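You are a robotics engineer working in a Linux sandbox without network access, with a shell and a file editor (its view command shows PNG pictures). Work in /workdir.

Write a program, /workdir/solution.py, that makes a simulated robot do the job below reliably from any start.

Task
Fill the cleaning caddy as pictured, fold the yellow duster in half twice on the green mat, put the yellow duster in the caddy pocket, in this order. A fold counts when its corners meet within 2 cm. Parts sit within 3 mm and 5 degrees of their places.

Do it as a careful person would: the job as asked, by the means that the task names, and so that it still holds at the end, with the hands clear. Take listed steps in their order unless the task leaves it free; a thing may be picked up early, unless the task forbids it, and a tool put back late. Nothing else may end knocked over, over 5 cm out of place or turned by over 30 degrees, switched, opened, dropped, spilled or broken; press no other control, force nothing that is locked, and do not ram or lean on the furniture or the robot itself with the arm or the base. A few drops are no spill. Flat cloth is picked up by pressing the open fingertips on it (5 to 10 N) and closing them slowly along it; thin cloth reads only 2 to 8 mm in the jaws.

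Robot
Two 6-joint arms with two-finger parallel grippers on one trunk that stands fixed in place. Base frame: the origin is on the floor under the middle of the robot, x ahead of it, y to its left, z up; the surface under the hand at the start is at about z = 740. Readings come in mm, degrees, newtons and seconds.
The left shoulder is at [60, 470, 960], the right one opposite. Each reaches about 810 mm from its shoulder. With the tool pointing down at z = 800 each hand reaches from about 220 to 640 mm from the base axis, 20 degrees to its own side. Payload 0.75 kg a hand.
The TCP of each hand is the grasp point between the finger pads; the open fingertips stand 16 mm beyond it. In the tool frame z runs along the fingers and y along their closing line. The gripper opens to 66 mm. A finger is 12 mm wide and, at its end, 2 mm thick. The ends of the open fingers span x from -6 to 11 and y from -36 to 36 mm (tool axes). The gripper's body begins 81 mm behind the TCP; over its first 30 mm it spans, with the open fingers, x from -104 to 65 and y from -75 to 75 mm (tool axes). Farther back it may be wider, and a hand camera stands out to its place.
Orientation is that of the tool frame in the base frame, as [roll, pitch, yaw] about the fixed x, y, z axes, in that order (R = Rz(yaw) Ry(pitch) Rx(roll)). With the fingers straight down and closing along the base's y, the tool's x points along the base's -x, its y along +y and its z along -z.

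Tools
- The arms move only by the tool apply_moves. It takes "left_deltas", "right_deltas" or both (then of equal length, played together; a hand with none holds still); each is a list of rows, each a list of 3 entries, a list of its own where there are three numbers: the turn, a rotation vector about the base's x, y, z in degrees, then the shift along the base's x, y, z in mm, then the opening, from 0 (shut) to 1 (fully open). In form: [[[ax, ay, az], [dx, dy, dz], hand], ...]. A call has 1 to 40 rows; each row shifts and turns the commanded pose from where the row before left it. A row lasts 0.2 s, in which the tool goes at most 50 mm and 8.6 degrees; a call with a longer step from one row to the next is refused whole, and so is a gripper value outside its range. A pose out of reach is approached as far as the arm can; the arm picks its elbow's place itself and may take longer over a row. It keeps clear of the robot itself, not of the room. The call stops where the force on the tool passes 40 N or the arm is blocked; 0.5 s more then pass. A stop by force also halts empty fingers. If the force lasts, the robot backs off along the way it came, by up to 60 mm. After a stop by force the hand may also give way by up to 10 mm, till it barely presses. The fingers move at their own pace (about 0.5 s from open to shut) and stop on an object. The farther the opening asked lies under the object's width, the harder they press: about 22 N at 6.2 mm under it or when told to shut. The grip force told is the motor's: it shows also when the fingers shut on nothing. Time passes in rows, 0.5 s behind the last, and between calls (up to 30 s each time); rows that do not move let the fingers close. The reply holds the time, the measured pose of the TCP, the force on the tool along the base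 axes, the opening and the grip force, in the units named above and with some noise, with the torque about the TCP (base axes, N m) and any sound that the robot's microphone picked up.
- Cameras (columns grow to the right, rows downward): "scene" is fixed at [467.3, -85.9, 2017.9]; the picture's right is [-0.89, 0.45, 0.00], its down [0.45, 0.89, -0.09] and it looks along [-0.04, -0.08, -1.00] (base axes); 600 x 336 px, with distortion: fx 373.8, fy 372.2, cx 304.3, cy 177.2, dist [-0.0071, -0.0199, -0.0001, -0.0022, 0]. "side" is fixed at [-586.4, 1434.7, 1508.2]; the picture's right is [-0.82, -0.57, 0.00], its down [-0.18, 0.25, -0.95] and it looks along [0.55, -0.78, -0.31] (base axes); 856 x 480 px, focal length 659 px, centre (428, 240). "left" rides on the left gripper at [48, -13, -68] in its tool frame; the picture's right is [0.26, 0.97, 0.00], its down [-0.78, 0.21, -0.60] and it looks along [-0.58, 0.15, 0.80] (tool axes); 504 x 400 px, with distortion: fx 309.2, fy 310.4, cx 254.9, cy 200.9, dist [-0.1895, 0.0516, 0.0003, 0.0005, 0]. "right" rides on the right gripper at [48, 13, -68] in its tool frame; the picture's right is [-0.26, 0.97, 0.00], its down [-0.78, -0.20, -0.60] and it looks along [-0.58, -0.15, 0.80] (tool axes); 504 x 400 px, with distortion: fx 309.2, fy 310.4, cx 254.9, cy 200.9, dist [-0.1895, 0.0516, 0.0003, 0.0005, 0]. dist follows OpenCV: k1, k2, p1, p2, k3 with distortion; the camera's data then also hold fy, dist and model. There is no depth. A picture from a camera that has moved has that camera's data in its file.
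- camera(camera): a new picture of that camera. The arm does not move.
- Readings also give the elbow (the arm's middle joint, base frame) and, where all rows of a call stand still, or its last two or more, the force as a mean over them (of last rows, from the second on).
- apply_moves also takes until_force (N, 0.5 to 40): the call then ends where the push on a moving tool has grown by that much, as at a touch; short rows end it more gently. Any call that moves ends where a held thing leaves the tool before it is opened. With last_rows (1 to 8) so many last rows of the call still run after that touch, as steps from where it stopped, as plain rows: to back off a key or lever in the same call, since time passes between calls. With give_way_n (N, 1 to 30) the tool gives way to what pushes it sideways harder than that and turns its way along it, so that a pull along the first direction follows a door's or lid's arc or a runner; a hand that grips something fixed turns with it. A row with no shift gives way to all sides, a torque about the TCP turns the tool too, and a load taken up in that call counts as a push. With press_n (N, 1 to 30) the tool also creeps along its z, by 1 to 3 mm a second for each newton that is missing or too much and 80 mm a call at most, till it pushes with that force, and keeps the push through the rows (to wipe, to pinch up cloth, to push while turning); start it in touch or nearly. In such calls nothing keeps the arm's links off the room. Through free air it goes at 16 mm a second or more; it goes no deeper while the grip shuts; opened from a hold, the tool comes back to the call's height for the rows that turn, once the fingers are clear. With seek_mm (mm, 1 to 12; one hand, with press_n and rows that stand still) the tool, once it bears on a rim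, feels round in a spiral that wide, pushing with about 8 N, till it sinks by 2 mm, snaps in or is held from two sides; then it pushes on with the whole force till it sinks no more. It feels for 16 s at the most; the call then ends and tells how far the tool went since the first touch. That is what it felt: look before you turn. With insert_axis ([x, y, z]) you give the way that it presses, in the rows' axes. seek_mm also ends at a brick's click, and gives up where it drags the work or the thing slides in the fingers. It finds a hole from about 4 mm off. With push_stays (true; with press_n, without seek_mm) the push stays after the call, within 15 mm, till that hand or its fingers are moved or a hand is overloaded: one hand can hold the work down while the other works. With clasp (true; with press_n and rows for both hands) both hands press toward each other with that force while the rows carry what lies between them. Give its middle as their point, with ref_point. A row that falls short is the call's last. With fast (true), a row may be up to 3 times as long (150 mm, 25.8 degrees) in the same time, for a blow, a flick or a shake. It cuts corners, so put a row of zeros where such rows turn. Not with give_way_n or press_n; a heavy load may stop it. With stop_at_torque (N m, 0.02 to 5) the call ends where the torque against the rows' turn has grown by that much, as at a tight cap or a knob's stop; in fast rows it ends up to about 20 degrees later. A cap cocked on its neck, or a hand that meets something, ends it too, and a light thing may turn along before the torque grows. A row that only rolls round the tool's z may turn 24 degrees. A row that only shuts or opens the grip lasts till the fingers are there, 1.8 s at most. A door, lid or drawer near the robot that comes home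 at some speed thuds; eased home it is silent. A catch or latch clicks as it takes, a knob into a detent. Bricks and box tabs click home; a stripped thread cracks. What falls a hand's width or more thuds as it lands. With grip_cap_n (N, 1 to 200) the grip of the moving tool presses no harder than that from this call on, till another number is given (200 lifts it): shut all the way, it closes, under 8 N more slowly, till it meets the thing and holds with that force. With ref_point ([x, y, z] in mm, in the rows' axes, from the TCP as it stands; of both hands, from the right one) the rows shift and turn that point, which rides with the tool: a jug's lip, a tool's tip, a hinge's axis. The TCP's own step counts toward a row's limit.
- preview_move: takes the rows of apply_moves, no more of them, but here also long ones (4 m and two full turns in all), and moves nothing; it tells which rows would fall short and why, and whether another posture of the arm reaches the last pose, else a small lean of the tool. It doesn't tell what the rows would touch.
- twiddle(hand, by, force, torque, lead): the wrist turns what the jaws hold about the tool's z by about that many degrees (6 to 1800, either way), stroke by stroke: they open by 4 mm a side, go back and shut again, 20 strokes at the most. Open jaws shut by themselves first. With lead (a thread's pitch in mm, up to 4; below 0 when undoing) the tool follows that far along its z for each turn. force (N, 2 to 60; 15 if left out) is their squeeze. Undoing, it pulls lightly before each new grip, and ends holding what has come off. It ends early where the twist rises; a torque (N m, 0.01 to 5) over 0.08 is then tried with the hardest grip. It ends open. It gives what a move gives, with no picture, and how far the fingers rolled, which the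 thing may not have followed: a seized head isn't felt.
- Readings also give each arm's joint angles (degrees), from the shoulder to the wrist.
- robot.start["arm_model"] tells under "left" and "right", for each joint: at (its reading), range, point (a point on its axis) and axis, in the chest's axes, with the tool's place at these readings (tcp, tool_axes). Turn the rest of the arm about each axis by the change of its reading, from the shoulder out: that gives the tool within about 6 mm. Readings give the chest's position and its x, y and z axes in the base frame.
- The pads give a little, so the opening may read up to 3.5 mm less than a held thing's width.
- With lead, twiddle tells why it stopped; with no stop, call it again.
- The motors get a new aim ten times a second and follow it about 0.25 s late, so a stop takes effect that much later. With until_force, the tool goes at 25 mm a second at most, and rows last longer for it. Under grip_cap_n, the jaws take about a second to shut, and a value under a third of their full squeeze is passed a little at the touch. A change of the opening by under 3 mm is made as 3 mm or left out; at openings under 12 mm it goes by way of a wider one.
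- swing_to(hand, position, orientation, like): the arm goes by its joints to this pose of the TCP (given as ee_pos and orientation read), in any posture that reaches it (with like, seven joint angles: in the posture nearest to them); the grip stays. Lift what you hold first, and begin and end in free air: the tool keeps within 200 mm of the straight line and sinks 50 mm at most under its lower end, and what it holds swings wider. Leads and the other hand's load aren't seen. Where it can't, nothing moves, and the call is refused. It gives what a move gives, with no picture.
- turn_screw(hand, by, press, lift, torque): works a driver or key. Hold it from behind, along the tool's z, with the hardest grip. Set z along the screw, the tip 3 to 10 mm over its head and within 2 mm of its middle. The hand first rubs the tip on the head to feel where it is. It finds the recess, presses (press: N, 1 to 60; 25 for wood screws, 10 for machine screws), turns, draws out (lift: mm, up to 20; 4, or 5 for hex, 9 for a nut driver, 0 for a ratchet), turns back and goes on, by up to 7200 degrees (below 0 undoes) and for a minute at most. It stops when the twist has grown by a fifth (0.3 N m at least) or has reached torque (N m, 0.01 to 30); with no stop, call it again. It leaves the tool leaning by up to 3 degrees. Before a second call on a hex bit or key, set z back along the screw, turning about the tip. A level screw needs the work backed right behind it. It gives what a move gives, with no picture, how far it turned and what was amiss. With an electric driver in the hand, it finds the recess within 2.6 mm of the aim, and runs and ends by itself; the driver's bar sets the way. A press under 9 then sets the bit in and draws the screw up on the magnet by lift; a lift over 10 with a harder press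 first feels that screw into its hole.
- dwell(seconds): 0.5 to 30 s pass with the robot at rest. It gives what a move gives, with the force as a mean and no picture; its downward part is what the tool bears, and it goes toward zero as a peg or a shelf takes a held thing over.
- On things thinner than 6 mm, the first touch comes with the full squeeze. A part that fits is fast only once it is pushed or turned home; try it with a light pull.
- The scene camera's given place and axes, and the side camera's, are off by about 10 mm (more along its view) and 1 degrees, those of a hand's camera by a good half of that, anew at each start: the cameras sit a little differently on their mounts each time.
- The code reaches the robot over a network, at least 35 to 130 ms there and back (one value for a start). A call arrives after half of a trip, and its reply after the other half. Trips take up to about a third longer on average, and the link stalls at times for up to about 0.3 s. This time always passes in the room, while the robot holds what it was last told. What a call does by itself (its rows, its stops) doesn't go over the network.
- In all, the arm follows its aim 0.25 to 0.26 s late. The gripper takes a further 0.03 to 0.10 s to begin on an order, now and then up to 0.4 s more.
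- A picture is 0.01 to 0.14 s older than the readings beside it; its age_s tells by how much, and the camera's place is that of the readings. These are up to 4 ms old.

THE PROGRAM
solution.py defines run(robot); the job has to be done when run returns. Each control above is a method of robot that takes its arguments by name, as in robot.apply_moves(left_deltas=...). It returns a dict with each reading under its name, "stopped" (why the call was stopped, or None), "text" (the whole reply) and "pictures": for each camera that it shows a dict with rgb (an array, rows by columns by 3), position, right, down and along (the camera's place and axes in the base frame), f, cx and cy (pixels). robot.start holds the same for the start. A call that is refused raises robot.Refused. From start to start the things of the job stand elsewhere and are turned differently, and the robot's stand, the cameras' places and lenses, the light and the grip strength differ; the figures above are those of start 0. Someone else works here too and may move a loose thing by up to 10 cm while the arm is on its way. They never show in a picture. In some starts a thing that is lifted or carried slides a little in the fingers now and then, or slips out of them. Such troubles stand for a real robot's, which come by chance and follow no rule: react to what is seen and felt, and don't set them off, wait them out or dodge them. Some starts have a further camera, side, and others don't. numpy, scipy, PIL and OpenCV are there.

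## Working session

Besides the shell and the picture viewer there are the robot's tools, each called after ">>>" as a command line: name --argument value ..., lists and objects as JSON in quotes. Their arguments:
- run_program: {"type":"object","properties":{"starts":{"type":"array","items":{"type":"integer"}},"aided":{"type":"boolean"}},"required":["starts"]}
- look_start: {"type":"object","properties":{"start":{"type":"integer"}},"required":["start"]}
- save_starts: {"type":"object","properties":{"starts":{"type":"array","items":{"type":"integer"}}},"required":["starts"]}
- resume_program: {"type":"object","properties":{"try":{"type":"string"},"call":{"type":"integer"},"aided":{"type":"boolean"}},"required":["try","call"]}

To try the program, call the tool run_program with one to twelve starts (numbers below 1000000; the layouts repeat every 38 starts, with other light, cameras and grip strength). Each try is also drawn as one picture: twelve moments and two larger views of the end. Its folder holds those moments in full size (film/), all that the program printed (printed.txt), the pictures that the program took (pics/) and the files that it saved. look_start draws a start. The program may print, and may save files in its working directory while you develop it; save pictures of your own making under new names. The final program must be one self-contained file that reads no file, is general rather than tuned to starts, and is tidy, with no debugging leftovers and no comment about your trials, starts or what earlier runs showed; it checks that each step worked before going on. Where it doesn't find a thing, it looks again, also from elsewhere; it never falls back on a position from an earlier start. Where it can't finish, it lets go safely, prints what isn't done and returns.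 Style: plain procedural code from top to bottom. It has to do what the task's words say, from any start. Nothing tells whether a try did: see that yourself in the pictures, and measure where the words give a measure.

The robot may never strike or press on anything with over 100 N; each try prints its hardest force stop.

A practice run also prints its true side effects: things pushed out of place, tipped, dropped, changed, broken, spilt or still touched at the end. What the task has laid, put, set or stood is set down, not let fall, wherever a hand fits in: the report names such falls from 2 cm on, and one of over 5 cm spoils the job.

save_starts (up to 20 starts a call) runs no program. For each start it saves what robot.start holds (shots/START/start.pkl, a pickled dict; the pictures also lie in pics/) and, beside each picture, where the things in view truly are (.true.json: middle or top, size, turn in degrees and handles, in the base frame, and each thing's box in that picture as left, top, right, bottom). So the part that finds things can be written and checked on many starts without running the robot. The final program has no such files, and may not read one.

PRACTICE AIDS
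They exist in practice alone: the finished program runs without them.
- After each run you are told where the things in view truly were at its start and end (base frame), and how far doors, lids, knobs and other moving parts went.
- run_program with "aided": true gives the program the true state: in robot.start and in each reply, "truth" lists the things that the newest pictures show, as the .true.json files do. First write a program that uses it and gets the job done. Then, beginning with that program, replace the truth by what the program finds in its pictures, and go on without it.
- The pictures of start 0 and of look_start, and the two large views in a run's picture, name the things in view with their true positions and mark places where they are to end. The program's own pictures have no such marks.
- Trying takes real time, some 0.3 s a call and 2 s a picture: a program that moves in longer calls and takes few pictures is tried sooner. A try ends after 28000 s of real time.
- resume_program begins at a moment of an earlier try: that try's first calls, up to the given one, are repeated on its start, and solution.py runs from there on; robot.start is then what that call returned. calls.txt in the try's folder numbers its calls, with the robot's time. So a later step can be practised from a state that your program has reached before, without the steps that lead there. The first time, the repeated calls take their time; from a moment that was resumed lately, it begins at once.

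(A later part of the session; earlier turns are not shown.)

```bash
cd /workdir; cat src/p4_parts.py src/p5_caddy.py src/p6_plan.py
```

```text
# ---------------------------------------------------------------- the parts, and finding them

# A colour is the middle and the tolerance of log(red / green), log(blue / green) and log(brightness).
COLOURS = {'red': ((1.2, -.25, -.2), (.35, .25, .7)), 'blue': ((-.33, .57, -.4), (.25, .27, .7)),
           'teal': ((-.92, -.12, -.35), (.3, .14, .7)), 'green': ((-.66, -.78, -.55), (.3, .22, .6)),
           'purple': ((.6, .58, -.45), (.27, .32, .7)), 'orange': ((.68, -1.08, .05), (.22, .32, .55)),
           'brown': ((.52, -.68, -.55), (.13, .18, .4)), 'bristle': ((.25, -.28, -.95), (.14, .17, .4)),
           'black': ((.05, -.02, -1.55), (.22, .25, .5)), 'white': ((.07, -.12, .05), (.11, .15, .55))}

# In the leaflet's order. A round part has a profile of (height, radius, colour from there up), a box a size.
# Its place is in the caddy's frame, and hold gives the heights at which to grip it.
PARTS = {
    'key polish bottle': {'place': (-19, 145.5), 'foot': (20, 20), 'hold': (42, 54), 'width': 40, 'profile': [
        (0, 19, 'white'), (3.7, 20.1, 'blue'), (65.5, 20.3, 'white'), (71.6, 20, 'white'), (74.4, 16.5, 'white'),
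        (79.7, 10.9, 'blue'), (95.7, 10.9, None)]},
    'contact spray can': {'place': (-72, 145.5), 'foot': (17.5, 17.5), 'hold': (44, 70, 97), 'width': 35, 'profile': [
        (0, 17.7, 'red'), (79.3, 17.9, None), (104.8, 17.4, None)]},
    'key brush': {'place': (76, 145.5), 'foot': (12, 12), 'hold': (74, 80), 'width': 27, 'profile': [
        (0, 11.9, 'brown'), (42, 11.9, 'brown'), (45.6, 10.1, None), (59.4, 9.7, 'bristle'), (86.2, 13.6, 'bristle'),
        (91.9, 8, None)]},
    'swab tube': {'place': (31, 145.5), 'foot': (15, 15), 'hold': (42, 59, 76), 'width': 30, 'profile': [
        (0, 15.3, 'teal'), (84.7, 15, None)]},
    'fader grease pot': {'place': (-16, 87.5), 'foot': (21.5, 21.5), 'hold': (22, 38, 42), 'width': 43, 'profile': [
        (0, 21.8, 'purple'), (45.3, 21.6, None)]},
    'head cleaner bottle': {'place': (-74, 89.5), 'foot': (13.5, 13.5), 'hold': (24, 38, 42), 'width': 27, 'profile': [
        (0, 12.1, 'white'), (5, 13.6, 'green'), (40.1, 13.7, 'white'), (45.8, 13.5, 'white'), (50.3, 11.5, 'white'),
        (54.5, 7.9, 'green'), (69.9, 7.8, None)]},
    'dust blower': {'place': (56, 89.5), 'foot': (17.5, 17.5), 'hold': (42, 48), 'width': 44, 'soft': True, 'profile': [
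        (0, 17.1, 'black'), (20.3, 17.5, 'black'), (31.5, 21.2, 'black'), (45, 22, 'black'), (55.6, 21.2, 'black'),
        (63.4, 14.7, 'black'), (73.4, 6.1, 'white'), (107.9, 2.1, None)]},
    'screen wipes pack': {'place': (60, 40.5), 'foot': (25, 10), 'hold': (28, 40, 52), 'width': 20, 'size': (50, 20, 60),
                          'colour': 'orange'},
    'cleaning cassette box': {'place': (-40, 39.5), 'foot': (51, 7), 'hold': (30, 42, 58), 'width': 14, 'size': (102, 14, 66),
                              'colour': 'white'},
}


def height_of(part):
    return part['size'][2] if 'size' in part else part['profile'][-1][0]


def part_solids(name, p, R):
    """A part with the middle of its foot at p, as boxes and cylinders."""
    part = PARTS[name]
    if 'size' in part:
        return [solid(p + R[:, 2] * part['size'][2] / 2, np.array(part['size']) / 2, R)]
    return [solid(p + R[:, 2] * (low[0] + high[0]) / 2, [max(low[1], high[1]), np.inf, (high[0] - low[0]) / 2], R, True)
            for low, high in zip(part['profile'], part['profile'][1:])]


def depth_in(part, points):
    """Roughly how deep points in a part's own frame lie inside it."""
    z = points[..., 2]
    if 'size' in part:
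        sideways = np.min(np.array(part['size'][:2]) / 2 - np.abs(points[..., :2]), -1)
    else:
        heights, radii, _ = zip(*part['profile'])
        sideways = np.interp(z, heights, radii) - norm(points[..., :2])
    return np.minimum(sideways, np.minimum(z, height_of(part) - z))


def ring(radius, z, count):
    angles = np.arange(count) * 2 * np.pi / count
    out = np.c_[np.cos(angles), np.sin(angles), 0 * angles]
    return out * radius + UP * z, np.cross(UP, out)


def segment(a, b, spacing):
    a, b = np.array(a, float), np.array(b, float)
    count = max(1, int(norm(b - a) / spacing))
    return a + (b - a) * (np.arange(count)[:, None] + .5) / count, np.tile(unit(b - a), (count, 1))


def rectangle(x, y, z, half, spacing):
    corners = [(x + a * half[0], y + b * half[1], z) for a, b in ((-1, -1), (1, -1), (1, 1), (-1, 1))]
    return [segment(corners[i - 1], corners[i], spacing) for i in range(4)]


def joined(edges):
    return np.concatenate([e[0] for e in edges]), np.concatenate([e[1] for e in edges])


def part_edges(part, eye):
    """Points on the edges that a part shows to an eye, and the edges' directions there, all in its own frame."""
    if 'size' in part:
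        half, height = np.array(part['size'][:2]) / 2, part['size'][2]
        edges = rectangle(0, 0, 0, half, 4) + rectangle(0, 0, height, half, 3)
        edges += [segment([*half * (a, b), 0], [*half * (a, b), height], 3) for a in (-1, 1) for b in (-1, 1)]
    else:
        profile = part['profile']
        edges = [ring(r, z, int(2 * r) + 4) for i, (z, r, colour) in enumerate(profile)
                 if i in (0, len(profile) - 1) or colour != profile[i - 1][2]]
        for (z0, r0, _), (z1, r1, _) in zip(profile, profile[1:]):
            grazing = (r0 + (r1 - r0) / (z1 - z0) * (eye[2] - z0)) / norm(eye[:2])
            for side in (-1, 1) if abs(grazing) < 1 else ():
                out = rot_z(heading(eye) + side * np.degrees(np.arccos(grazing)))[:, 0]
                edges.append(segment(out * r0 + UP * z0, out * r1 + UP * z1, 3))
    points, along = joined(edges)
    sight = points[:, None] + unit(eye - points)[:, None] * np.arange(1.5, 80, 2.5)[:, None]
    shown = depth_in(part, sight).max(1) < .15
    return points[shown], along[shown]


def part_patches(part, eye):
    """Points on a part that face an eye, their colours, and points just beside it, all in its own frame."""
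    height = height_of(part)
    if 'size' in part:
        size = np.array(part['size'])
        points = box_points([-.85, -.7, .1], [.85, .7, .92], .55) * size * [.5, .5, 1]
        colours = [part['colour']] * len(points)
    else:
        points, colours, last = [], [], None
        for (z0, r0, colour), (z1, r1, _) in zip(part['profile'], part['profile'][1:]):
            last = colour
            for t in (np.arange(max(1, (z1 - z0) // 10)) + .5) / max(1, (z1 - z0) // 10) if colour else ():
                for angle in (-50, 0, 50):
                    points.append(rot_z(heading(eye) + angle) @ [r0 + (r1 - r0) * t, 0, z0 + (z1 - z0) * t])
                    colours.append(colour)
        top = ring(.6 * part['profile'][-1][1], height, 5)[0] if last and eye[2] > height else []
        points, colours = np.reshape(points + list(top), (-1, 3)), colours + [last] * len(top)
        sight = points[:, None] + unit(eye - points)[:, None] * np.arange(2, 80, 3)[:, None]
        shown = depth_in(part, sight).max(1) < .3
        points, colours = points[shown], [c for c, s in zip(colours, shown) if s]
    rim, along = (a[::3] for a in part_edges(part, eye))
    towards = unit(eye - rim)
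    beside = np.concatenate([rim + side * 5 * unit(np.cross(along, towards)) for side in (-1, 1)])
    sight = beside[:, None] + unit(eye - beside)[:, None] * np.arange(-110, 110, 3)[:, None]
    return points, colours, beside[depth_in(part, sight).max(1) < -2.5]


def meets_fingers(eye, reaches, gap, margin):
    """Whether lines of sight, from an eye in the tool frame and this far, pass through the fingers."""
    hit = np.zeros(len(reaches), bool)
    for side in (-1, 1):
        planes = np.array([[0, 0, 1, 16], [-1, 0, .29, 6.5], [1, 0, .33, 12.5],
                           [0, -side, 0, -1.5 - gap / 2], [0, side, .3, gap / 2 + 6]])
        rate, room = reaches @ planes[:, :3].T, planes[:, 3] + margin - planes[:, :3] @ eye
        crossing = room / np.where(np.abs(rate) < 1e-9, 1e-9, rate)
        hit |= np.where(rate < 0, crossing, 0).max(1) < np.where(rate >= 0, np.minimum(crossing, 1), 1).min(1)
    return hit


def unhidden(view):
    """1 where a picture shows the room, 0 where it shows the camera's own fingers."""
    if 'open' not in view:
        height, width = view['rgb'].shape[:2]
        view['open'] = np.ones((height, width), np.float32)
        if view['camera'] in HANDS:
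            pixels = ground((1.5, 1.5), (width, height), 4, 0).transpose(1, 0, 2)[..., :2]
            eye, axes = view['mount']
            free = ~meets_fingers(eye, 300 * rays(view, pixels) @ axes.T, view['gap'], 2.5)
            view['open'] = cv2.resize(cv2.erode(np.float32(free).reshape(pixels.shape[:2]), np.ones((3, 3))), (width, height))
    return view['open']


def likeness(view, colour):
    """How well each pixel of a picture matches a colour, from 0 to 1."""
    if colour not in view:
        rgb = view['rgb'] + 6
        features = np.log(np.dstack([rgb[..., 0] / rgb[..., 1], rgb[..., 2] / rgb[..., 1], rgb.max(-1) / 156]))
        middle, tolerance = COLOURS[colour]
        view[colour] = (unhidden(view) / (1 + norm((features - middle) / tolerance / 1.25) ** 4)).astype(np.float32)
    return view[colour]


def part_score(name, views, places, R):
    """How well pictures show a part turned by R at each of these places: about 0 for not at all, 1 for perfectly."""
    total, weight = np.zeros(len(places)), np.zeros(len(places))
    for view in views:
        points, colours, beside = part_patches(PARTS[name], (view['p'] - places.mean(0)) @ R)
        if not len(points) or not len(beside):
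            continue
        pixels = project(view, places[:, None] + points @ R.T)
        around = project(view, places[:, None] + beside @ R.T)
        seen = sample(unhidden(view), pixels).mean(1)
        for colour in set(colours):
            mine = np.array(colours) == colour
            total += sample(likeness(view, colour), pixels[:, mine]).sum(1) / len(points)
            total -= seen * mine.mean() * sample(likeness(view, colour), around).mean(1)
        weight += seen
    return total / (weight + .3)


def part_points(name):
    """Points all over a part, in its own frame."""
    part = PARTS[name]
    if 'size' in part:
        return box_points([-.5, -.5, 0], [.5, .5, 1], .25) * part['size']
    heights, radii, _ = zip(*part['profile'])
    return np.concatenate([ring(np.interp(z, heights, radii), z, 12)[0] for z in np.linspace(0, heights[-1], 8)])


def lift_of(name, R):
    """How high the middle of a part's foot is when the part, turned by R, rests on the ground."""
    return -np.min(part_points(name) @ R[2])


def standing_turns(name):
    return [rot_z(angle) for angle in (range(0, 180, 10) if 'size' in PARTS[name] else [0])]


def lying_turns(name):
    sides = (0, 90) if 'size' in PARTS[name] else [0]
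    return [rot_z(angle) @ rot_y(90) @ rot_z(side) for side in sides for angle in range(0, 360, 15)]


def search_part(name, views, grid, turns):
    """The score and pose of the best match for a part whose middle is over one of these points on the ground."""
    part, best = PARTS[name], (0, None, None)
    colour = part.get('colour') or next(c for _, _, c in part['profile'] if c != 'white')
    for R in turns:
        places = grid + UP * lift_of(name, R) - R[:, 2] * [1, 1, 0] * height_of(part) / 2
        core = places + R[:, 2] * min(30, .6 * height_of(part))
        hint = sum(sample(cv2.blur(likeness(view, colour), (5, 5)), project(view, core)) for view in views)
        likely = np.flatnonzero(hint > max(.1, .35 * hint.max()))
        cells = np.floor(places[likely, :2] / 80) @ [1, 1000]
        for cell in np.unique(cells):
            group = places[likely[cells == cell]]
            scores = part_score(name, views, group, R)
            if scores.max() > best[0]:
                best = (scores.max(), group[scores.argmax()], R)
    return best


def measure_edges(view, points, along, reach, solids):
    """For points on a thing's edges: the pixel of the nearest clear edge, the normal there, and if there is one."""
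    pixels = project(view, points)
    normals = unit(project(view, points + .3 * along) - pixels)[:, ::-1] * [1, -1]
    across = np.arange(-reach - 1.5, reach + 1.51, .5)
    lines = pixels[:, None] + normals[:, None] * across[:, None]
    colours = np.sqrt(sample(view['rgb'], lines))
    contrast, across = norm(colours[:, 4:] - colours[:, :-4]), across[2:-2]
    peak = np.argmax(contrast * (1 - .4 * (across / (reach + .5)) ** 2), 1)
    inner = np.clip(peak, 1, len(across) - 2)
    before, top, after = (contrast[np.arange(len(points)), inner + i] for i in (-1, 0, 1))
    offset = across[inner] + np.clip(.25 * (before - after) / np.minimum(before - 2 * top + after, -1e-6), -.6, .6)
    sight = points[:, None] + unit(view['p'] - points)[:, None] * np.arange(6, 170, 7)[:, None]
    visible = (sample(unhidden(view), lines).min(1) > .9) & (distance_to(solids, sight).min(1) > 3)
    return pixels + normals * offset[:, None], normals, visible & (peak == inner) & (top > .35), visible


def fit_pose(views, edges_for, p, R, spread, reaches, solids=()):
    """Move a pose until a thing's edges lie on the pictures' edges.

    The spread says how far it may shift along, and turn about, the base's axes. Also gives the number of
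    points that are in sight and the share of them that found their edge.
    """
    x, spread = np.zeros(6), np.maximum(spread, 1e-3)
    for reach in reaches:
        now, turned, found, in_sight = p + x[:3], turn(x[3:]) @ R, [], 0
        for view in views:
            points, along = edges_for((view['p'] - now) @ turned)
            pixels, normals, good, visible = measure_edges(view, now + points @ turned.T, along @ turned.T, reach, solids)
            found.append((view, points[good], pixels[good], normals[good]))
            in_sight += visible.sum()

        def misfit(x):
            return np.concatenate([np.sum((project(view, p + x[:3] + points @ (turn(x[3:]) @ R).T) - pixels) * normals, 1)
                                   for view, points, pixels, normals in found])

        for tolerance in (reach / 2, reach / 3, reach / 4):
            x = refine(misfit, x, np.zeros(6), spread, tolerance, 1.5)
    return p + x[:3], turn(x[3:]) @ R, in_sight, np.sum(np.abs(misfit(x)) < 1.2) / max(in_sight, 1)


def fit_part(name, views, p, R, solids, spread, reaches=(12, 8, 5, 3, 2)):
    return fit_pose(views, lambda eye: part_edges(PARTS[name], eye), p, R, np.array(spread, float), reaches, solids)


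# ---------------------------------------------------------------- the caddy and its leaflet

# The caddy's frame has its origin in the middle of its top, and y runs from the pocket to the holes.
CADDY_HALF, CADDY_HEIGHT, HOLE_DEPTH, HOLE_PLAY = np.array([100., 173.5]), 26., 20., .75
POCKET, POCKET_HALF = np.array([0., -73.5, -HOLE_DEPTH]), 94.


def hole_half(part):
    return HOLE_PLAY + np.array(part['foot'])


def seat(caddy, name):
    """The pose of a part that stands in its hole."""
    return caddy[0] + caddy[1] @ [*PARTS[name]['place'], -HOLE_DEPTH], caddy[1]


def caddy_solids(caddy):
    p, R = caddy
    return [solid(p + R @ [x, y, -13], [dx, dy, 13], R)
            for x, y, dx, dy in ((0, 97, 100, 76.5), (-97, 0, 3, 173.5), (97, 0, 3, 173.5), (0, -170.5, 100, 3))]


def caddy_edges(eye, filled):
    """The rims of the empty holes, the colour tags, and those sides of the top whose flank an eye doesn't see."""
    edges = [edge for edge in rectangle(0, 0, 0, CADDY_HALF, 8) if np.cross(edge[1][0], UP) @ (eye - edge[0][0]) < 0]
    for name, part in PARTS.items():
        (x, y), half = part['place'], hole_half(part)
        edges += rectangle(x, y - half[1] - 4.5, 0, (7.1, 2.6), 3.5)
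        if name not in filled and 'size' in part:
            edges += rectangle(x, y, 0, half, 5)
        elif name not in filled:
            points, along = ring(half[0], 0, 24)
            edges.append((points + [x, y, 0], along))
    return joined(edges)


def search_caddy(view, filled):
    """The score, up to 1, and the pose of what looks most like the caddy: dark wood with darker holes and a word."""
    grid = ground((100, -950), (1000, 250), 5., TABLE + CADDY_HEIGHT)
    pixels = project(view, grid)
    seen, rgb = sample(unhidden(view), pixels), sample(view['rgb'], pixels)
    light = np.log(rgb.sum(-1) + 30)
    nearby = cv2.GaussianBlur(seen * light, (0, 0), 8) / (cv2.GaussianBlur(seen, (0, 0), 8) + 1e-6)
    light = np.where(seen > .9, light, nearby)
    wooden = np.clip(cv2.blur(seen * (rgb[..., 0] > 1.35 * rgb[..., 2]) * ~is_duster(rgb), (40, 40)) * 1.5, 0, 1)
    around = ground((-220, -220), (221, 221), 5., 0)
    best = (0, None)
    for angle in range(0, 360, 5):
        local = (around @ rot_z(angle))[..., :2]
        outside = np.max(np.abs(local) - CADDY_HALF, -1)
        word = np.max(np.abs(local - POCKET[:2]) - [56, 10], -1)
        contrasts = [((outside > 5) & (outside < 22), (outside > -16) & (outside < 0), .4),
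                     (word < 0, (word > 10) & (word < 30), .3)]
        holes = [norm(local - part['place']) - hole_half(part)[0]
                 for name, part in PARTS.items() if name not in filled and 'profile' in part]
        if len(holes) > 2:
            holes = np.min(holes, 0)
            contrasts.append(((holes > 2) & (holes < 8), holes < 0, .3))
        scores = [np.tanh(cv2.filter2D(light, -1, np.float32(bright / bright.sum() - dark / dark.sum())) / full)
                  for bright, dark, full in contrasts]
        score = wooden * (np.mean(scores, 0) + np.min(scores, 0)) / 2
        if score.max() > best[0]:
            best = (score.max(), (grid[np.unravel_index(score.argmax(), score.shape)], rot_z(angle)))
    return best


def fit_caddy(views, caddy, filled, solids=(), spread=(10, 10, 1, .2, .2, 3), reaches=(10, 7, 5, 3, 2)):
    return fit_pose(views, lambda eye: caddy_edges(eye, filled), *caddy, np.array(spread, float), reaches, solids)


def behind_mat(mat):
    """Roughly the pose of the middle of the leaflet's foot."""
    return at_height(mat, TABLE) + rot_z(mat[2]) @ [187, 0, 0], rot_z(mat[2])


def fit_leaflet(views, leaflet):
    corners = [(0, -210, 7), (0, 210, 7), (149, 210, 265), (149, -210, 265)]
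    edges = joined([segment(corners[i - 1], corners[i], 8) for i in range(4)])
    return fit_pose(views, lambda eye: edges, *leaflet, np.array([6, 15, 0, 0, 0, 1.5]), (18, 12, 8, 4, 2))[:2]


# ---------------------------------------------------------------- choosing how to hold a part

PAD = np.array([2.5, 0., 0.])
ROOM_TO_GRIP, ROOM_TO_LET_GO, MIN_STRAIN = 18., 8., .6
CLOTH_TOP, CLOTH_COST = MAT_TOP + 2, 1.5


def obstacles(bot, but=None):
    parts = [s for name, where in bot['parts'].items() if name != but for s in part_solids(name, *where)]
    return furniture(bot) + caddy_solids(bot['caddy']) + parts


@cache
def grips_on(name):
    """Ways to hold a part: the tool's pose in the part's frame, the width between the pads, and a cost.

    A box is best held near the end that faces the hand's camera. Taken askew, it turns as the pads close.
    """
    part, found = PARTS[name], []
    length, width = part['size'][:2] if 'size' in part else (0, part['width'])
    best = min(0, 25 - length / 2)
    sides = [(0, width, offset, abs(offset - best) / 12) for offset in {best, 0, min(0, 14 - length / 2), -best}]
    sides += [(0, width, min(0, 14 - length / 2) - 8, 3.5)]
    if 'size' in part:
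        sides += [(skew, width, best, abs(skew) / 4) for skew in (-35, -20, 20, 35)]
        sides += [(90, length, 0, 1)] * (length < FULL_OPENING - 10)
    for towards, width, offset, extra in sides:
        for tilt in (-30, -15, 0, 10, 20, 30, 40, 46, 51, 55, 59, 64, 90):
            for height in part['hold']:
                R = tool_frame(towards, tilt)
                p = np.array([offset, 0, height]) - R @ PAD
                if distance_to(part_solids(name, np.zeros(3), np.eye(3)), p + BODY['right'] @ R.T).min() > 7:
                    found.append({'at': (p, R), 'width': width, 'cost': extra + (tilt / 35) ** 2 + (tilt < 0) + height / 80,
                                  'gap': min(width + ROOM_TO_GRIP + abs(wrap(towards, 90)) / 2, FULL_OPENING)})
    return sorted(found, key=lambda grip: grip['cost'])


def spins_of(name):
    """The turns about its own axis that leave a part as it is."""
    return [(np.zeros(3), rot_z(angle)) for angle in range(0, 360, 180 if 'size' in PARTS[name] else 15)]


def strain(hand, p, R):
    """A cost for the posture at a pose and just above it; infinite where the arm can't take them."""
    room = min(joint_room(hand, p, R), joint_room(hand, p + 30 * UP, R) + 2)
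    if room < 2:
        return np.inf
    q = inverse(hand, p, R)
    return 8 / room + (q[3] / 70) ** 2 + (q[5] / 170) ** 2


def crowding(hand, p, R, gap, solids):
    """A cost for how near the hand passes to things on its way straight down to a pose."""
    points = np.concatenate([finger_points(gap), BODY[hand]]) @ R.T
    near = [s for s in solids if distance_to([s], p) < 280]
    free = distance_to(near, np.array([raised(hand, p, R, p[2] + rise)[0] + points for rise in (0, 25, 55)])).min()
    return np.inf if free < 1.5 else 8 / min(free, 20) - .4


def best_reach(hand, name, where, at, gap, solids):
    """The lowest cost of holding a part at a pose, with the tool at a pose in its frame; and the tool's pose for that."""
    poses = [compose(compose(where, spin), at) for spin in spins_of(name)]
    best = (np.inf, None)
    for cost, i in sorted((strain(hand, *candidate), i) for i, candidate in enumerate(poses)):
        if cost >= best[0]:
            break
        cost += crowding(hand, *poses[i], gap, solids)
        if cost < best[0]:
            best = (cost, poses[i])
    return best


def plan_carry(bot, hand, name, start, ends, known):
    """The cheapest way for a hand to carry a part to one of these (cost, pose) ends: cost, grip, tool's pose, end.

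    The costs of letting go at the ends are kept in a dict, for other calls with the same hand and ends.
    """
    solids, best = obstacles(bot, name), (np.inf, None, None, None)
    for i, grip in enumerate(grips_on(name)):
        if grip['cost'] + ends[0][0] + MIN_STRAIN >= best[0]:
            break
        cost, tool = best_reach(hand, name, start, grip['at'], grip['gap'], solids)
        for j, (extra, end) in enumerate(ends):
            so_far = grip['cost'] + cost + extra
            if so_far < best[0] and (i, j) not in known:
                known[i, j] = best_reach(hand, name, end, grip['at'], grip['width'] + ROOM_TO_LET_GO, solids)[0]
            if so_far < best[0] and so_far + known[i, j] < best[0]:
                best = (so_far + known[i, j], grip, tool, end)
    return best


def find_ground(bot, view):
    """Points between the arms, each with its height and the radius of the even surface around it."""
    grid = ground(bot['mat'][:2] - [215, 400], bot['mat'][:2] + [180, 400], 4., MAT_TOP)
    rgb, radius = sample(view['rgb'], project(view, grid)), np.zeros(grid.shape[:2])
    on_mat = np.max(np.abs((grid - at_height(bot['mat'], 0)) @ rot_z(bot['mat'][2]))[..., :2] - MAT_HALF, -1) < 0
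    cloth = cv2.morphologyEx(np.uint8(is_duster(rgb)), cv2.MORPH_CLOSE, np.ones((7, 7))) > 0
    for z, even in ((TABLE, ~on_mat & ~cloth), (MAT_TOP, on_mat & ~cloth), (CLOTH_TOP, cloth)):
        grid[even, 2] = z
        radius += 4 * cv2.distanceTransform(np.pad(np.uint8(even), 1), cv2.DIST_L2, 5)[1:-1, 1:-1]
    bot['ground'] = grid[::3, ::3].reshape(-1, 3), radius[::3, ::3].ravel()


def meeting_places(bot, name, lying):
    """Free poses for a part within both arms' reach, each with the cost of taking it on from there to its hole."""
    part, (points, radius) = PARTS[name], bot['ground']
    size = height_of(part) / 2 if lying else max(part['foot'])
    free = distance_to(obstacles(bot, name)[1:], points + 20 * UP) - size
    far = np.max([norm((points - SHOULDER[hand])[:, :2]) for hand in HANDS], 0)
    rank = np.where((radius > size + 7) & (free > 35), np.maximum(far, 570) - np.minimum(free, 90), np.inf)
    rank += CLOTH_COST * 50 * (points[:, 2] > MAT_TOP)
    ends, known = [], {}
    while len(ends) < 8 and np.isfinite(rank.min()):
        p = points[rank.argmin()]
        rank[norm(points - p) < 45] = np.inf
        for angle in (0, 45, 90, 135) if 'size' in part or lying else [0]:
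            R = rot_z(angle + 150) @ rot_y(90) @ rot_z(90) if lying else rot_z(angle)
            where = (p + UP * lift_of(name, R) - R[:, 2] * [1, 1, 0] * height_of(part) / 2, R)
            cost = plan_carry(bot, 'right', name, where, [(0, seat(bot['caddy'], name))], known)[0]
            ends.append((min(cost, 30) + CLOTH_COST * (p[2] > MAT_TOP), where))
    return sorted(ends, key=lambda end: end[0])
```

```bash
cd /workdir; cat src/p7_find.py src/p2_calib.py; cat x_cloth.py e19.py e2.py t_s.py t_c.py t_m.py
```

```text
# ---------------------------------------------------------------- looking for things

def middle_of(name, where):
    return where[0] + where[1][:, 2] * height_of(PARTS[name]) / 2


def is_standing(where):
    return where[1][2, 2] > .7


def other_parts(bot, name):
    return [s for other, where in bot['parts'].items() if other != name for s in part_solids(other, *where)]


def travel(bot, hand, goal, solids, gap=None, rest=0):
    """Take a hand to a pose by a free way, set its opening on the way, and let it rest for some rows."""
    path = route(bot, hand, *goal, solids)
    follow(bot, {hand: path + path[-1:] * rest}, None if gap is None else {hand: [min(gap / FULL_OPENING, 1)]})


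def make_way(bot, hand, solids):
    """Park the other hand, unless it is parked."""
    other = HANDS[hand == 'left']
    if norm(pose(bot, other)[0] - parking_pose(other)[0]) > 50:
        park(bot, [other], solids)


def inspect(bot, hand, target, R, distance, solids, blockers=()):
    """A picture of a target, with the tool turned about like R, from a pose that is safe and has it in sight."""
    options = sorted((abs(lean) / 15 + abs(swing) / 25 + 6 * (farther - 1), lean, swing, farther)
                     for lean in range(-48, 49, 12) for swing in range(-60, 61, 20) for farther in (1, 1.2, 1.45, 1.8))
    best = (-np.inf, None)
    for _, lean, swing, farther in options:
        p, turned = viewpoint(hand, target, distance * farther, rot_z(swing) @ R @ rot_y(lean))
        eye = p + turned @ CAMERA_AT[hand]
        if joint_room(hand, p, turned) > 3 and unit(eye - target)[2] > .55:
            sight = np.linspace(target - 15 * UP, eye, 20)[2:]
            free = clearance(hand, p, turned, FULL_OPENING, solids)
            merit = min(free, distance_to(blockers, sight).min() + 5) if free > 10 else -np.inf
            best = max(best, (merit, (p, turned)), key=lambda option: option[0])
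            if merit > 20:
                break
    if best[1] is None:
        raise Trouble('there is no place to look from')
    make_way(bot, hand, solids)
    travel(bot, hand, best[1], solids, gap=FULL_OPENING, rest=2)
    return look(bot, hand)


def facing(hand, target, tilt=0., roll=0.):
    return tool_frame(heading(target - SHOULDER[hand]), tilt, roll)


def on_ground(bot, points):
    """These points at the height of what lies under them: the table, the mat, the duster or the caddy."""
    known = bot['ground'][0]
    distance, nearest = cKDTree(known[:, :2]).query(points[:, :2])
    z = np.where(distance < 15, known[nearest, 2], TABLE)
    local = ((points - bot['caddy'][0]) @ bot['caddy'][1])[:, :2]
    z[np.all(np.abs(local) < CADDY_HALF, 1)] = TABLE + CADDY_HEIGHT
    z[np.all(np.abs(local - POCKET[:2]) < POCKET_HALF, 1)] = TABLE + CADDY_HEIGHT + POCKET[2]
    return np.c_[points[:, :2], z]


def pin_down(bot, name, views, where):
    """How well pictures bear out a part at rest near a rough pose, from 0 to 1, and its exact pose."""
    p, R = where
    p = at_height(p, on_ground(bot, middle_of(name, where)[None])[0, 2] + lift_of(name, R))
    spread = [8, 8, .5, .7, .7, 10 * ('size' in PARTS[name])] if is_standing(where) else [8, 8, 1.5, 2, 2, 10]
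    p, R, in_sight, share = fit_part(name, views, p, R, other_parts(bot, name), spread)
    score = part_score(name, views, p[None], R)[0]
    say('   pin', name, p, 'n %d share %.2f score %.2f' % (in_sight, share, score), truth_off(bot, name, middle_of(name, (p, R))))  # DEV
    return share * (in_sight > 20 and score > .15), (p, R)


def seek_part(bot, name, views, low, high, turns):
    """Search pictures for a part in an area, and note its pose if it is there."""
    score, p, R = search_part(name, views, on_ground(bot, ground(low, high, 5., 0).reshape(-1, 3)), turns)
    share, where = pin_down(bot, name, views, (p, R)) if score > .15 else (0, None)
    if share > .55:
        bot['parts'][name] = where
    return share > .55


def survey(bot):
    """Look over the left part of the table, from more and more places, until all parts are found."""
    solids, views = unexplored(bot), []
    low, high = bot['mat'][:2] + [-260, -200], bot['mat'][:2] + [400, 660]
    for spots in (((-110, 400), (-110, 230), (30, 270), (190, 300), (170, 420), (20, 420)),
                  ((240, 280), (50, 150), (-100, 60), (50, 530))):
        for spot in spots:
            target = at_height(bot['mat'][:2] + spot, TABLE + 40)
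            views.append(inspect(bot, 'left', target, facing('left', target), 330, solids))
        for name in PARTS:
            if name not in bot['parts']:
                seek_part(bot, name, views, low, high, standing_turns(name))
        if len(bot['parts']) == len(PARTS):
            return


def find_again(bot, name):
    """Look for a part, standing or lying, all over the table, beginning where it was last."""
    last = bot['last seen'].get(name, bot['mat'] + [0, 300, 0])
    spots = ground((330, -720), (700, 560), 140., TABLE + 20).reshape(-1, 3)
    spots = [at_height(last, TABLE + 20)] + sorted(spots, key=lambda spot: norm((spot - last)[:2]))
    solids = obstacles(bot) + unexplored(bot)
    for spot in spots:
        hand = HANDS[int(spot[1] < -40)]
        try:
            views = [inspect(bot, hand, spot, facing(hand, spot, 0, roll), 300, solids) for roll in (-40, 40)]
        except Trouble:
            continue
        for turns in (standing_turns(name) + lying_turns(name), standing_turns(name)):
            if seek_part(bot, name, views, spot[:2] - 150, spot[:2] + 150, turns):
                return
    raise Trouble(f'the {name} cannot be found')


def note_caddy(bot, caddy):
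    bot['caddy'] = caddy
    bot['parts'].update({name: seat(caddy, name) for name in bot['filled']})


def find_caddy(bot):
    """Find the caddy in the scene camera's picture, and with an empty right hand take a closer look."""
    park(bot, HANDS, unexplored(bot))
    scene = look(bot, 'scene')
    score, caddy = search_caddy(scene, bot['filled'])
    if score < .3:
        raise Trouble('the caddy cannot be found')
    caddy = fit_caddy([scene], caddy, bot['filled'], reaches=(3, 2))[:2]
    say('caddy score %.2f' % score, caddy[0], truth_off(bot, 'cleaning caddy', caddy[0]))  # DEV
    if not bot['right']['holds']:
        target = caddy[0] + caddy[1] @ [0, 95, 0]
        views = [inspect(bot, 'right', target, facing('right', target, 10, roll), 250, unexplored(bot)) for roll in (-50, 50)]
        blockers = [s for name in bot['filled'] for s in part_solids(name, *seat(caddy, name))]
        *caddy, in_sight, share = fit_caddy(views, caddy, bot['filled'], blockers)
        say('caddy', caddy[0], in_sight, share, truth_off(bot, 'cleaning caddy', caddy[0]))  # DEV
    note_caddy(bot, tuple(caddy))


def check_caddy(bot, view):
    """Update the caddy's pose from the right hand's picture; false if that shows the caddy to be elsewhere."""
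    name, best = bot['right']['holds'], (0, None)
    blockers = other_parts(bot, name) + (part_solids(name, *compose(pose(bot, 'right'), bot['right']['held'])) if name else [])
    for reaches in ((6, 4, 3, 2), (16, 11, 7, 4, 3, 2)):
        p, R, in_sight, share = fit_caddy([view], bot['caddy'], bot['filled'], blockers, (3, 3, .7, .1, .1, .7), reaches)
        say('   caddy', p - bot['caddy'][0], 'n %d share %.2f' % (in_sight, share))  # DEV
        if in_sight < 25:
            return True
        best = max(best, (share, (p, R)), key=lambda fit: fit[0])
        if share > .8:
            break
    if best[0] > .55:
        note_caddy(bot, best[1])
    return best[0] > .55


def get_bearings(bot):
    """Calibrate the arms and the cameras, and find the mat, the leaflet, the caddy and the parts."""
    bot.update({'leaflet': behind_mat(np.array([400., 0, 0])), 'parts': {}, 'filled': [], 'last seen': {}})
    park(bot, HANDS, unexplored(bot))
    TAG[0] = 'scene'  # DEV
    scene = look(bot, 'scene')
    bot['mat'] = find_mat([scene])
    bot['leaflet'], views = behind_mat(bot['mat']), []
    TAG[0] = 'mat'  # DEV
    for hand in HANDS:
        target = at_height(bot['mat'], MAT_TOP) + [-30, -SENSE[hand] * 50, 0]
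        for p, R in most_varied(hand, viewpoints(hand, target, (300, 460), unexplored(bot), .75), 10):
            views.append(look_from(bot, hand, p, R, unexplored(bot)))
        park(bot, [hand], unexplored(bot))
    balance_colours(bot, views + [scene])
    misfit = calibrate(bot, views, bot['mat'])
    align_scene_camera(bot, scene)
    find_ground(bot, scene)
    bot['leaflet'] = fit_leaflet(views + [scene], fit_leaflet([scene], behind_mat(bot['mat'])))
    say('cal %.2f' % np.median(misfit), bot['mat'], 'leaflet', bot['leaflet'][0])  # DEV
    TAG[0] = 'caddy'  # DEV
    find_caddy(bot)
    TAG[0] = 'survey'  # DEV
    survey(bot)


# ---------------------------------------------------------------- the mat, and calibrating the arms on it

MAT_HALF, MAT_TOP = np.array([180., 190.]), TABLE + 2
MAT_COLOUR = np.array([.59, 1., .70])


def ratios(rgb):
    return (rgb[..., 0] + 1) / (rgb[..., 1] + 1), (rgb[..., 2] + 1) / (rgb[..., 1] + 1)


def is_mat(rgb):
    red, blue = ratios(rgb)
    return (red > .35) & (red < .8) & (blue > .5) & (blue < .9) & (rgb[..., 1] > 35)


def is_duster(rgb):
    red, blue = ratios(rgb)
    return (red > 1.05) & (red < 1.6) & (blue < .42) & (rgb[..., 0] > 60)


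def is_wood(rgb):
    red, blue = ratios(rgb)
    return (red > 1.1) & (red < 1.5) & (blue > .45) & (blue < .82) & (rgb[..., 0] > 60)


def ground(low, high, step, z):
    """A level grid of points."""
    x, y = np.meshgrid(np.arange(low[0], high[0], step), np.arange(low[1], high[1], step), indexing='ij')
    return np.stack([x, y, np.full_like(x, z, dtype=float)], -1)


def find_mat(views):
    """The mat's middle and turn (x, y, angle), to a centimetre or two, or None."""
    grid = ground((100, -600), (900, 500), 5., MAT_TOP)
    votes = np.zeros(grid.shape[:2], np.float32)
    for view in views:
        rgb = sample(view['rgb'], project(view, grid))
        votes += 1. * (is_mat(rgb) | is_duster(rgb)) - is_wood(rgb)
    votes = np.sign(votes)
    around = ground((-300, -300), (301, 301), 5., 0)
    best = (0, None)
    for angle in range(-30, 31, 3):
        outside = np.max(np.abs(around @ rot_z(angle))[..., :2] - MAT_HALF, -1)
        kernel = (1. * (outside < 0) - ((outside > 0) & (outside < 35))).astype(np.float32)
        score = cv2.filter2D(votes, -1, kernel, borderType=cv2.BORDER_CONSTANT) / np.sum(outside < 0)
        if score.max() > max(best[0], .7):
            best = (score.max(), np.r_[grid[np.unravel_index(score.argmax(), score.shape)][:2], angle])
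    return best[1]


def mat_outline(view):
    """Rays to where the mat meets the table in a picture, and rays to points just outside these."""
    rgb = view['rgb']
    green = rgb[..., 1] - rgb[..., 0]
    mask = cv2.morphologyEx(is_mat(rgb).astype(np.uint8), cv2.MORPH_OPEN, np.ones((3, 3)))
    contours = cv2.findContours(mask, cv2.RETR_LIST, cv2.CHAIN_APPROX_NONE)[0]
    pixels = np.concatenate([np.ones((1, 2))] + [c[::3, 0] for c in contours if len(c) > 60])
    smooth = cv2.GaussianBlur(green, (0, 0), 2)
    out = -unit(sample(np.dstack([cv2.Sobel(smooth, -1, 1, 0), cv2.Sobel(smooth, -1, 0, 1)]), pixels))
    across = np.arange(-4, 5.1, .5)
    colours = sample(rgb, pixels[:, None] + out[:, None] * across[:, None])
    good = is_mat(colours[:, 1]) & is_mat(colours[:, 3]) & is_wood(colours[:, -1]) & is_wood(colours[:, -3])
    profile = colours[..., 1] - colours[..., 0]
    share = (profile - profile[:, -2:-1]) / np.maximum(profile[:, 1:2] - profile[:, -2:-1], 1)
    pixels = pixels + out * (across[0] - .25 + .5 * np.clip(share, 0, 1).sum(1))[:, None]
    return rays(view, pixels)[good], rays(view, pixels + out)[good]


def mat_misfit(p, R, outline, mat, sides=None):
    """How far, as an angle seen from a camera, the outline lies from the mat's sides; and which sides these are."""
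    frame, middle = rot_z(mat[2]), np.r_[mat[:2], 0]
    normals = np.array([[1., 0], [0, 1], [-1, 0], [0, -1]])
    p, R = (p - middle) @ frame, frame.T @ R
    points = on_level(p, outline[0] @ R.T, MAT_TOP)
    if sides is None:
        outward = on_level(p, outline[1] @ R.T, MAT_TOP) - points
        beyond = points[:, :2] @ normals.T - np.tile(MAT_HALF, 2)
        sides = np.argmin(np.abs(beyond) + 300 * (unit(outward[:, :2]) @ normals.T < .3), 1)
    half = MAT_HALF[sides % 2]
    sees_flank = normals[sides] @ p[:2] > half
    points = on_level(p, outline[0] @ R.T, np.where(sees_flank, TABLE, MAT_TOP))
    return (np.sum(points[:, :2] * normals[sides], 1) - half) / norm(points - p), sides


def calibrate(bot, views, mat):
    """Fit both arms' joint and camera errors, and the mat's place, to the mat's outline in the hands' pictures."""
    outlines = [mat_outline(view) for view in views]
    spread = np.r_[ERROR_SPREAD, ERROR_SPREAD, 50, 50, 5]
    prior = np.r_[0 * ERROR_SPREAD, 0 * ERROR_SPREAD, mat]
    x = np.r_[bot['left']['errors'], bot['right']['errors'], mat]

    def misfits(x, sides):
        found = []
        for view, outline, side in zip(views, outlines, sides):
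            errors = x[:-3].reshape(2, -1)[HANDS.index(view['camera'])]
            found.append(mat_misfit(*camera_pose(view['camera'], view['read'], errors), outline, x[-3:], side))
        return np.concatenate([f[0] for f in found]) * 310, [f[1] for f in found]

    for tolerance in (20, 15, 10, 7, 5, 3, 2, 1.5, 1, 1, .7, .7, .7):
        sides = misfits(x, [None] * len(views))[1]
        x = refine(lambda x: misfits(x, sides)[0], x, prior, spread, tolerance, 1.)
    (bot['left']['errors'], bot['right']['errors']), bot['mat'] = x[:-3].reshape(2, -1), x[-3:]
    for view in views:
        place_camera(view, bot[view['camera']]['errors'])
    return np.abs(misfits(x, sides)[0])


def balance_colours(bot, views):
    """Take each camera's colour cast off its pictures, these and all later ones, going by the mat's green."""
    for camera in {view['camera'] for view in views}:
        mine = [view for view in views if view['camera'] == camera]
        green = np.concatenate([view['rgb'][is_mat(view['rgb'])] for view in mine])
        gains = np.float32(MAT_COLOUR / np.median(green / green[:, 1:2], 0))
        bot['gains'][camera] = bot['gains'].get(camera, 1) * gains
        for view in mine:
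            view['rgb'] *= gains


def align_scene_camera(bot, view):
    """Correct the scene camera's given pose so that it sees the mat where the hands found it."""
    outline, x, spread = mat_outline(view), np.zeros(6), np.array([10., 10, 15, 1, 1, 1])

    def misfits(x, sides=None):
        return mat_misfit(view['p'] + x[:3], turn(x[3:]) @ view['R'], outline, bot['mat'], sides)

    for tolerance in (20, 10, 5, 3, 2, 1, .7, .5, .5):
        sides = misfits(x)[1]
        x = refine(lambda x: misfits(x, sides)[0] * view['f'][0], x, np.zeros(6), spread, tolerance, .7)
    bot['scene'] = view['p'], view['R'] = view['p'] + x[:3], turn(x[3:]) @ view['R']
STARTS = [0, 2, 18, 23, 26, 33, 16, 5, 11, 17, 28, 10]


def result(bot, label, towards=0):
    T = true_corners(bot)
    D = (T - T[1]) @ rot_z(towards)
    say(label, D[:, 0].round().astype(int), D[:, 1].round().astype(int), 'max %.0f' % max(norm(a - b) for a in T for b in T))


def cloth_test(bot):
    quick_bearings(bot)
    bot['parts'] = {n: seat(bot['caddy'], n) for n in PARTS}
    TAG[0] = 'yellow duster 1'
    fold_once(bot, see_duster(bot))
    T = true_corners(bot)
    say('R1', ((T[3] - T[0]) @ rot_z(-15))[:2].round(), ((T[2] - T[1]) @ rot_z(-15))[:2].round())
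    TAG[0] = 'yellow duster 2'
    fold_again(bot, see_duster(bot))
    result(bot, 'R2', 20)
    TAG[0] = 'yellow duster 3'
    put_in_pocket(bot, see_duster(bot))
    result(bot, 'R3', 135)
    pocket = bot['caddy'][0] + bot['caddy'][1] @ POCKET
    inspect(bot, 'right', pocket, facing('right', pocket), 260, obstacles(bot))
    d = see_duster(bot)
    say('in', np.abs((d['outline'] - pocket) @ bot['caddy'][1]).max(0)[:2].round())
def experiment(bot):
    k = STARTS.index(START)
    INSET[0], BITE[:] = (30, 37)[k % 2], ((46, 0), (46, 11), (54, 5))[k % 3]
    say('cfg', INSET, BITE)
    cloth_test(bot)
def experiment(bot):
    get_bearings(bot)
    for name in PARTS:
        if not stow(bot, name):
            print('FAILED', name); break
    park(bot, HANDS, obstacles(bot))
    look(bot, 'scene')
    print('calls', bot['robot'].n)
import sys,re
run=sys.argv[1]; keys=sys.argv[2].split(',')
for s in sys.argv[3:]:
    o=s+':'
    for l in open(f'runs/{run}_start{s}/say.txt'):
        m=re.match(r'\[\d+ \d+s\] (\S+) (.*)',l)
        if m and m[1] in keys:
            t=re.sub(r' +',' ',m[2]).replace('. ',' ').replace('.]',']').replace('[ ','[')
            o+=('\n   ' if len(t)>60 else ' | ')+m[1]+' '+t
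    print(o)
"""t_c.py run first last : corners and tips per call"""
from dev import *
run=sys.argv[1]; L=pickle.load(open(f'runs/{run}/log.pkl','rb')); bot=pickle.load(open(f'runs/{run}/bot.pkl','rb'))
f=lambda a:'('+' '.join('%.0f'%x for x in a)+')'
T={}
for e in L:
    T.update({t['name']:t for t in e['reply'].get('truth',[])})
    if int(sys.argv[2])<=e['n']<=int(sys.argv[3]) and e['call']!='camera':
        D=T['yellow duster']; m=T['green mat']['top']
        C=[at_height(bot['mat'],0)+rot_z(bot['mat'][2])@(np.array(c)-at_height(m,0)) for c in D['own_corners']]
        b={h:dict(errors=bot[h]['errors']) for h in HANDS}; note_readings(b,e['reply'])
        print(e['n'],*[f(c) for c in C],'top %.0f'%D['top_z'],*[h[0]+f(tip_of(b,h))+'g%.0f F%.0f'%(b[h]['gap'],b[h]['force'][2]) for h in HANDS if tip_of(b,h)[2]<950])
"""t_m.py out cols scale run:n1,n2.. : montage of logged pictures (n<0 counts from the end; 'a' all after tag)"""
from dev import *
out,cols,scale=sys.argv[1],int(sys.argv[2]),float(sys.argv[3]); ims=[];lab=[]
for a in sys.argv[4:]:
    run,ns=a.split(':'); L=[e for e in pickle.load(open(f'runs/{run}/log.pkl','rb')) if e['call']=='camera']
    if ns[0].isalpha(): E=[e for e in L if e['tag'].startswith(ns) and e['kw']['camera']!='scene']
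    else: E=[L[int(n)] if int(n)<0 else [e for e in L if e['n']==int(n)][0] for n in ns.split(',')]
    for e in E:
        c=e['kw']['camera']; ims.append(e['reply']['pictures'][c]['rgb'][...,::-1].copy()); lab.append(f"{run[4:]} {e['n']} {c}")
mont(ims,cols,out,scale,lab)
```

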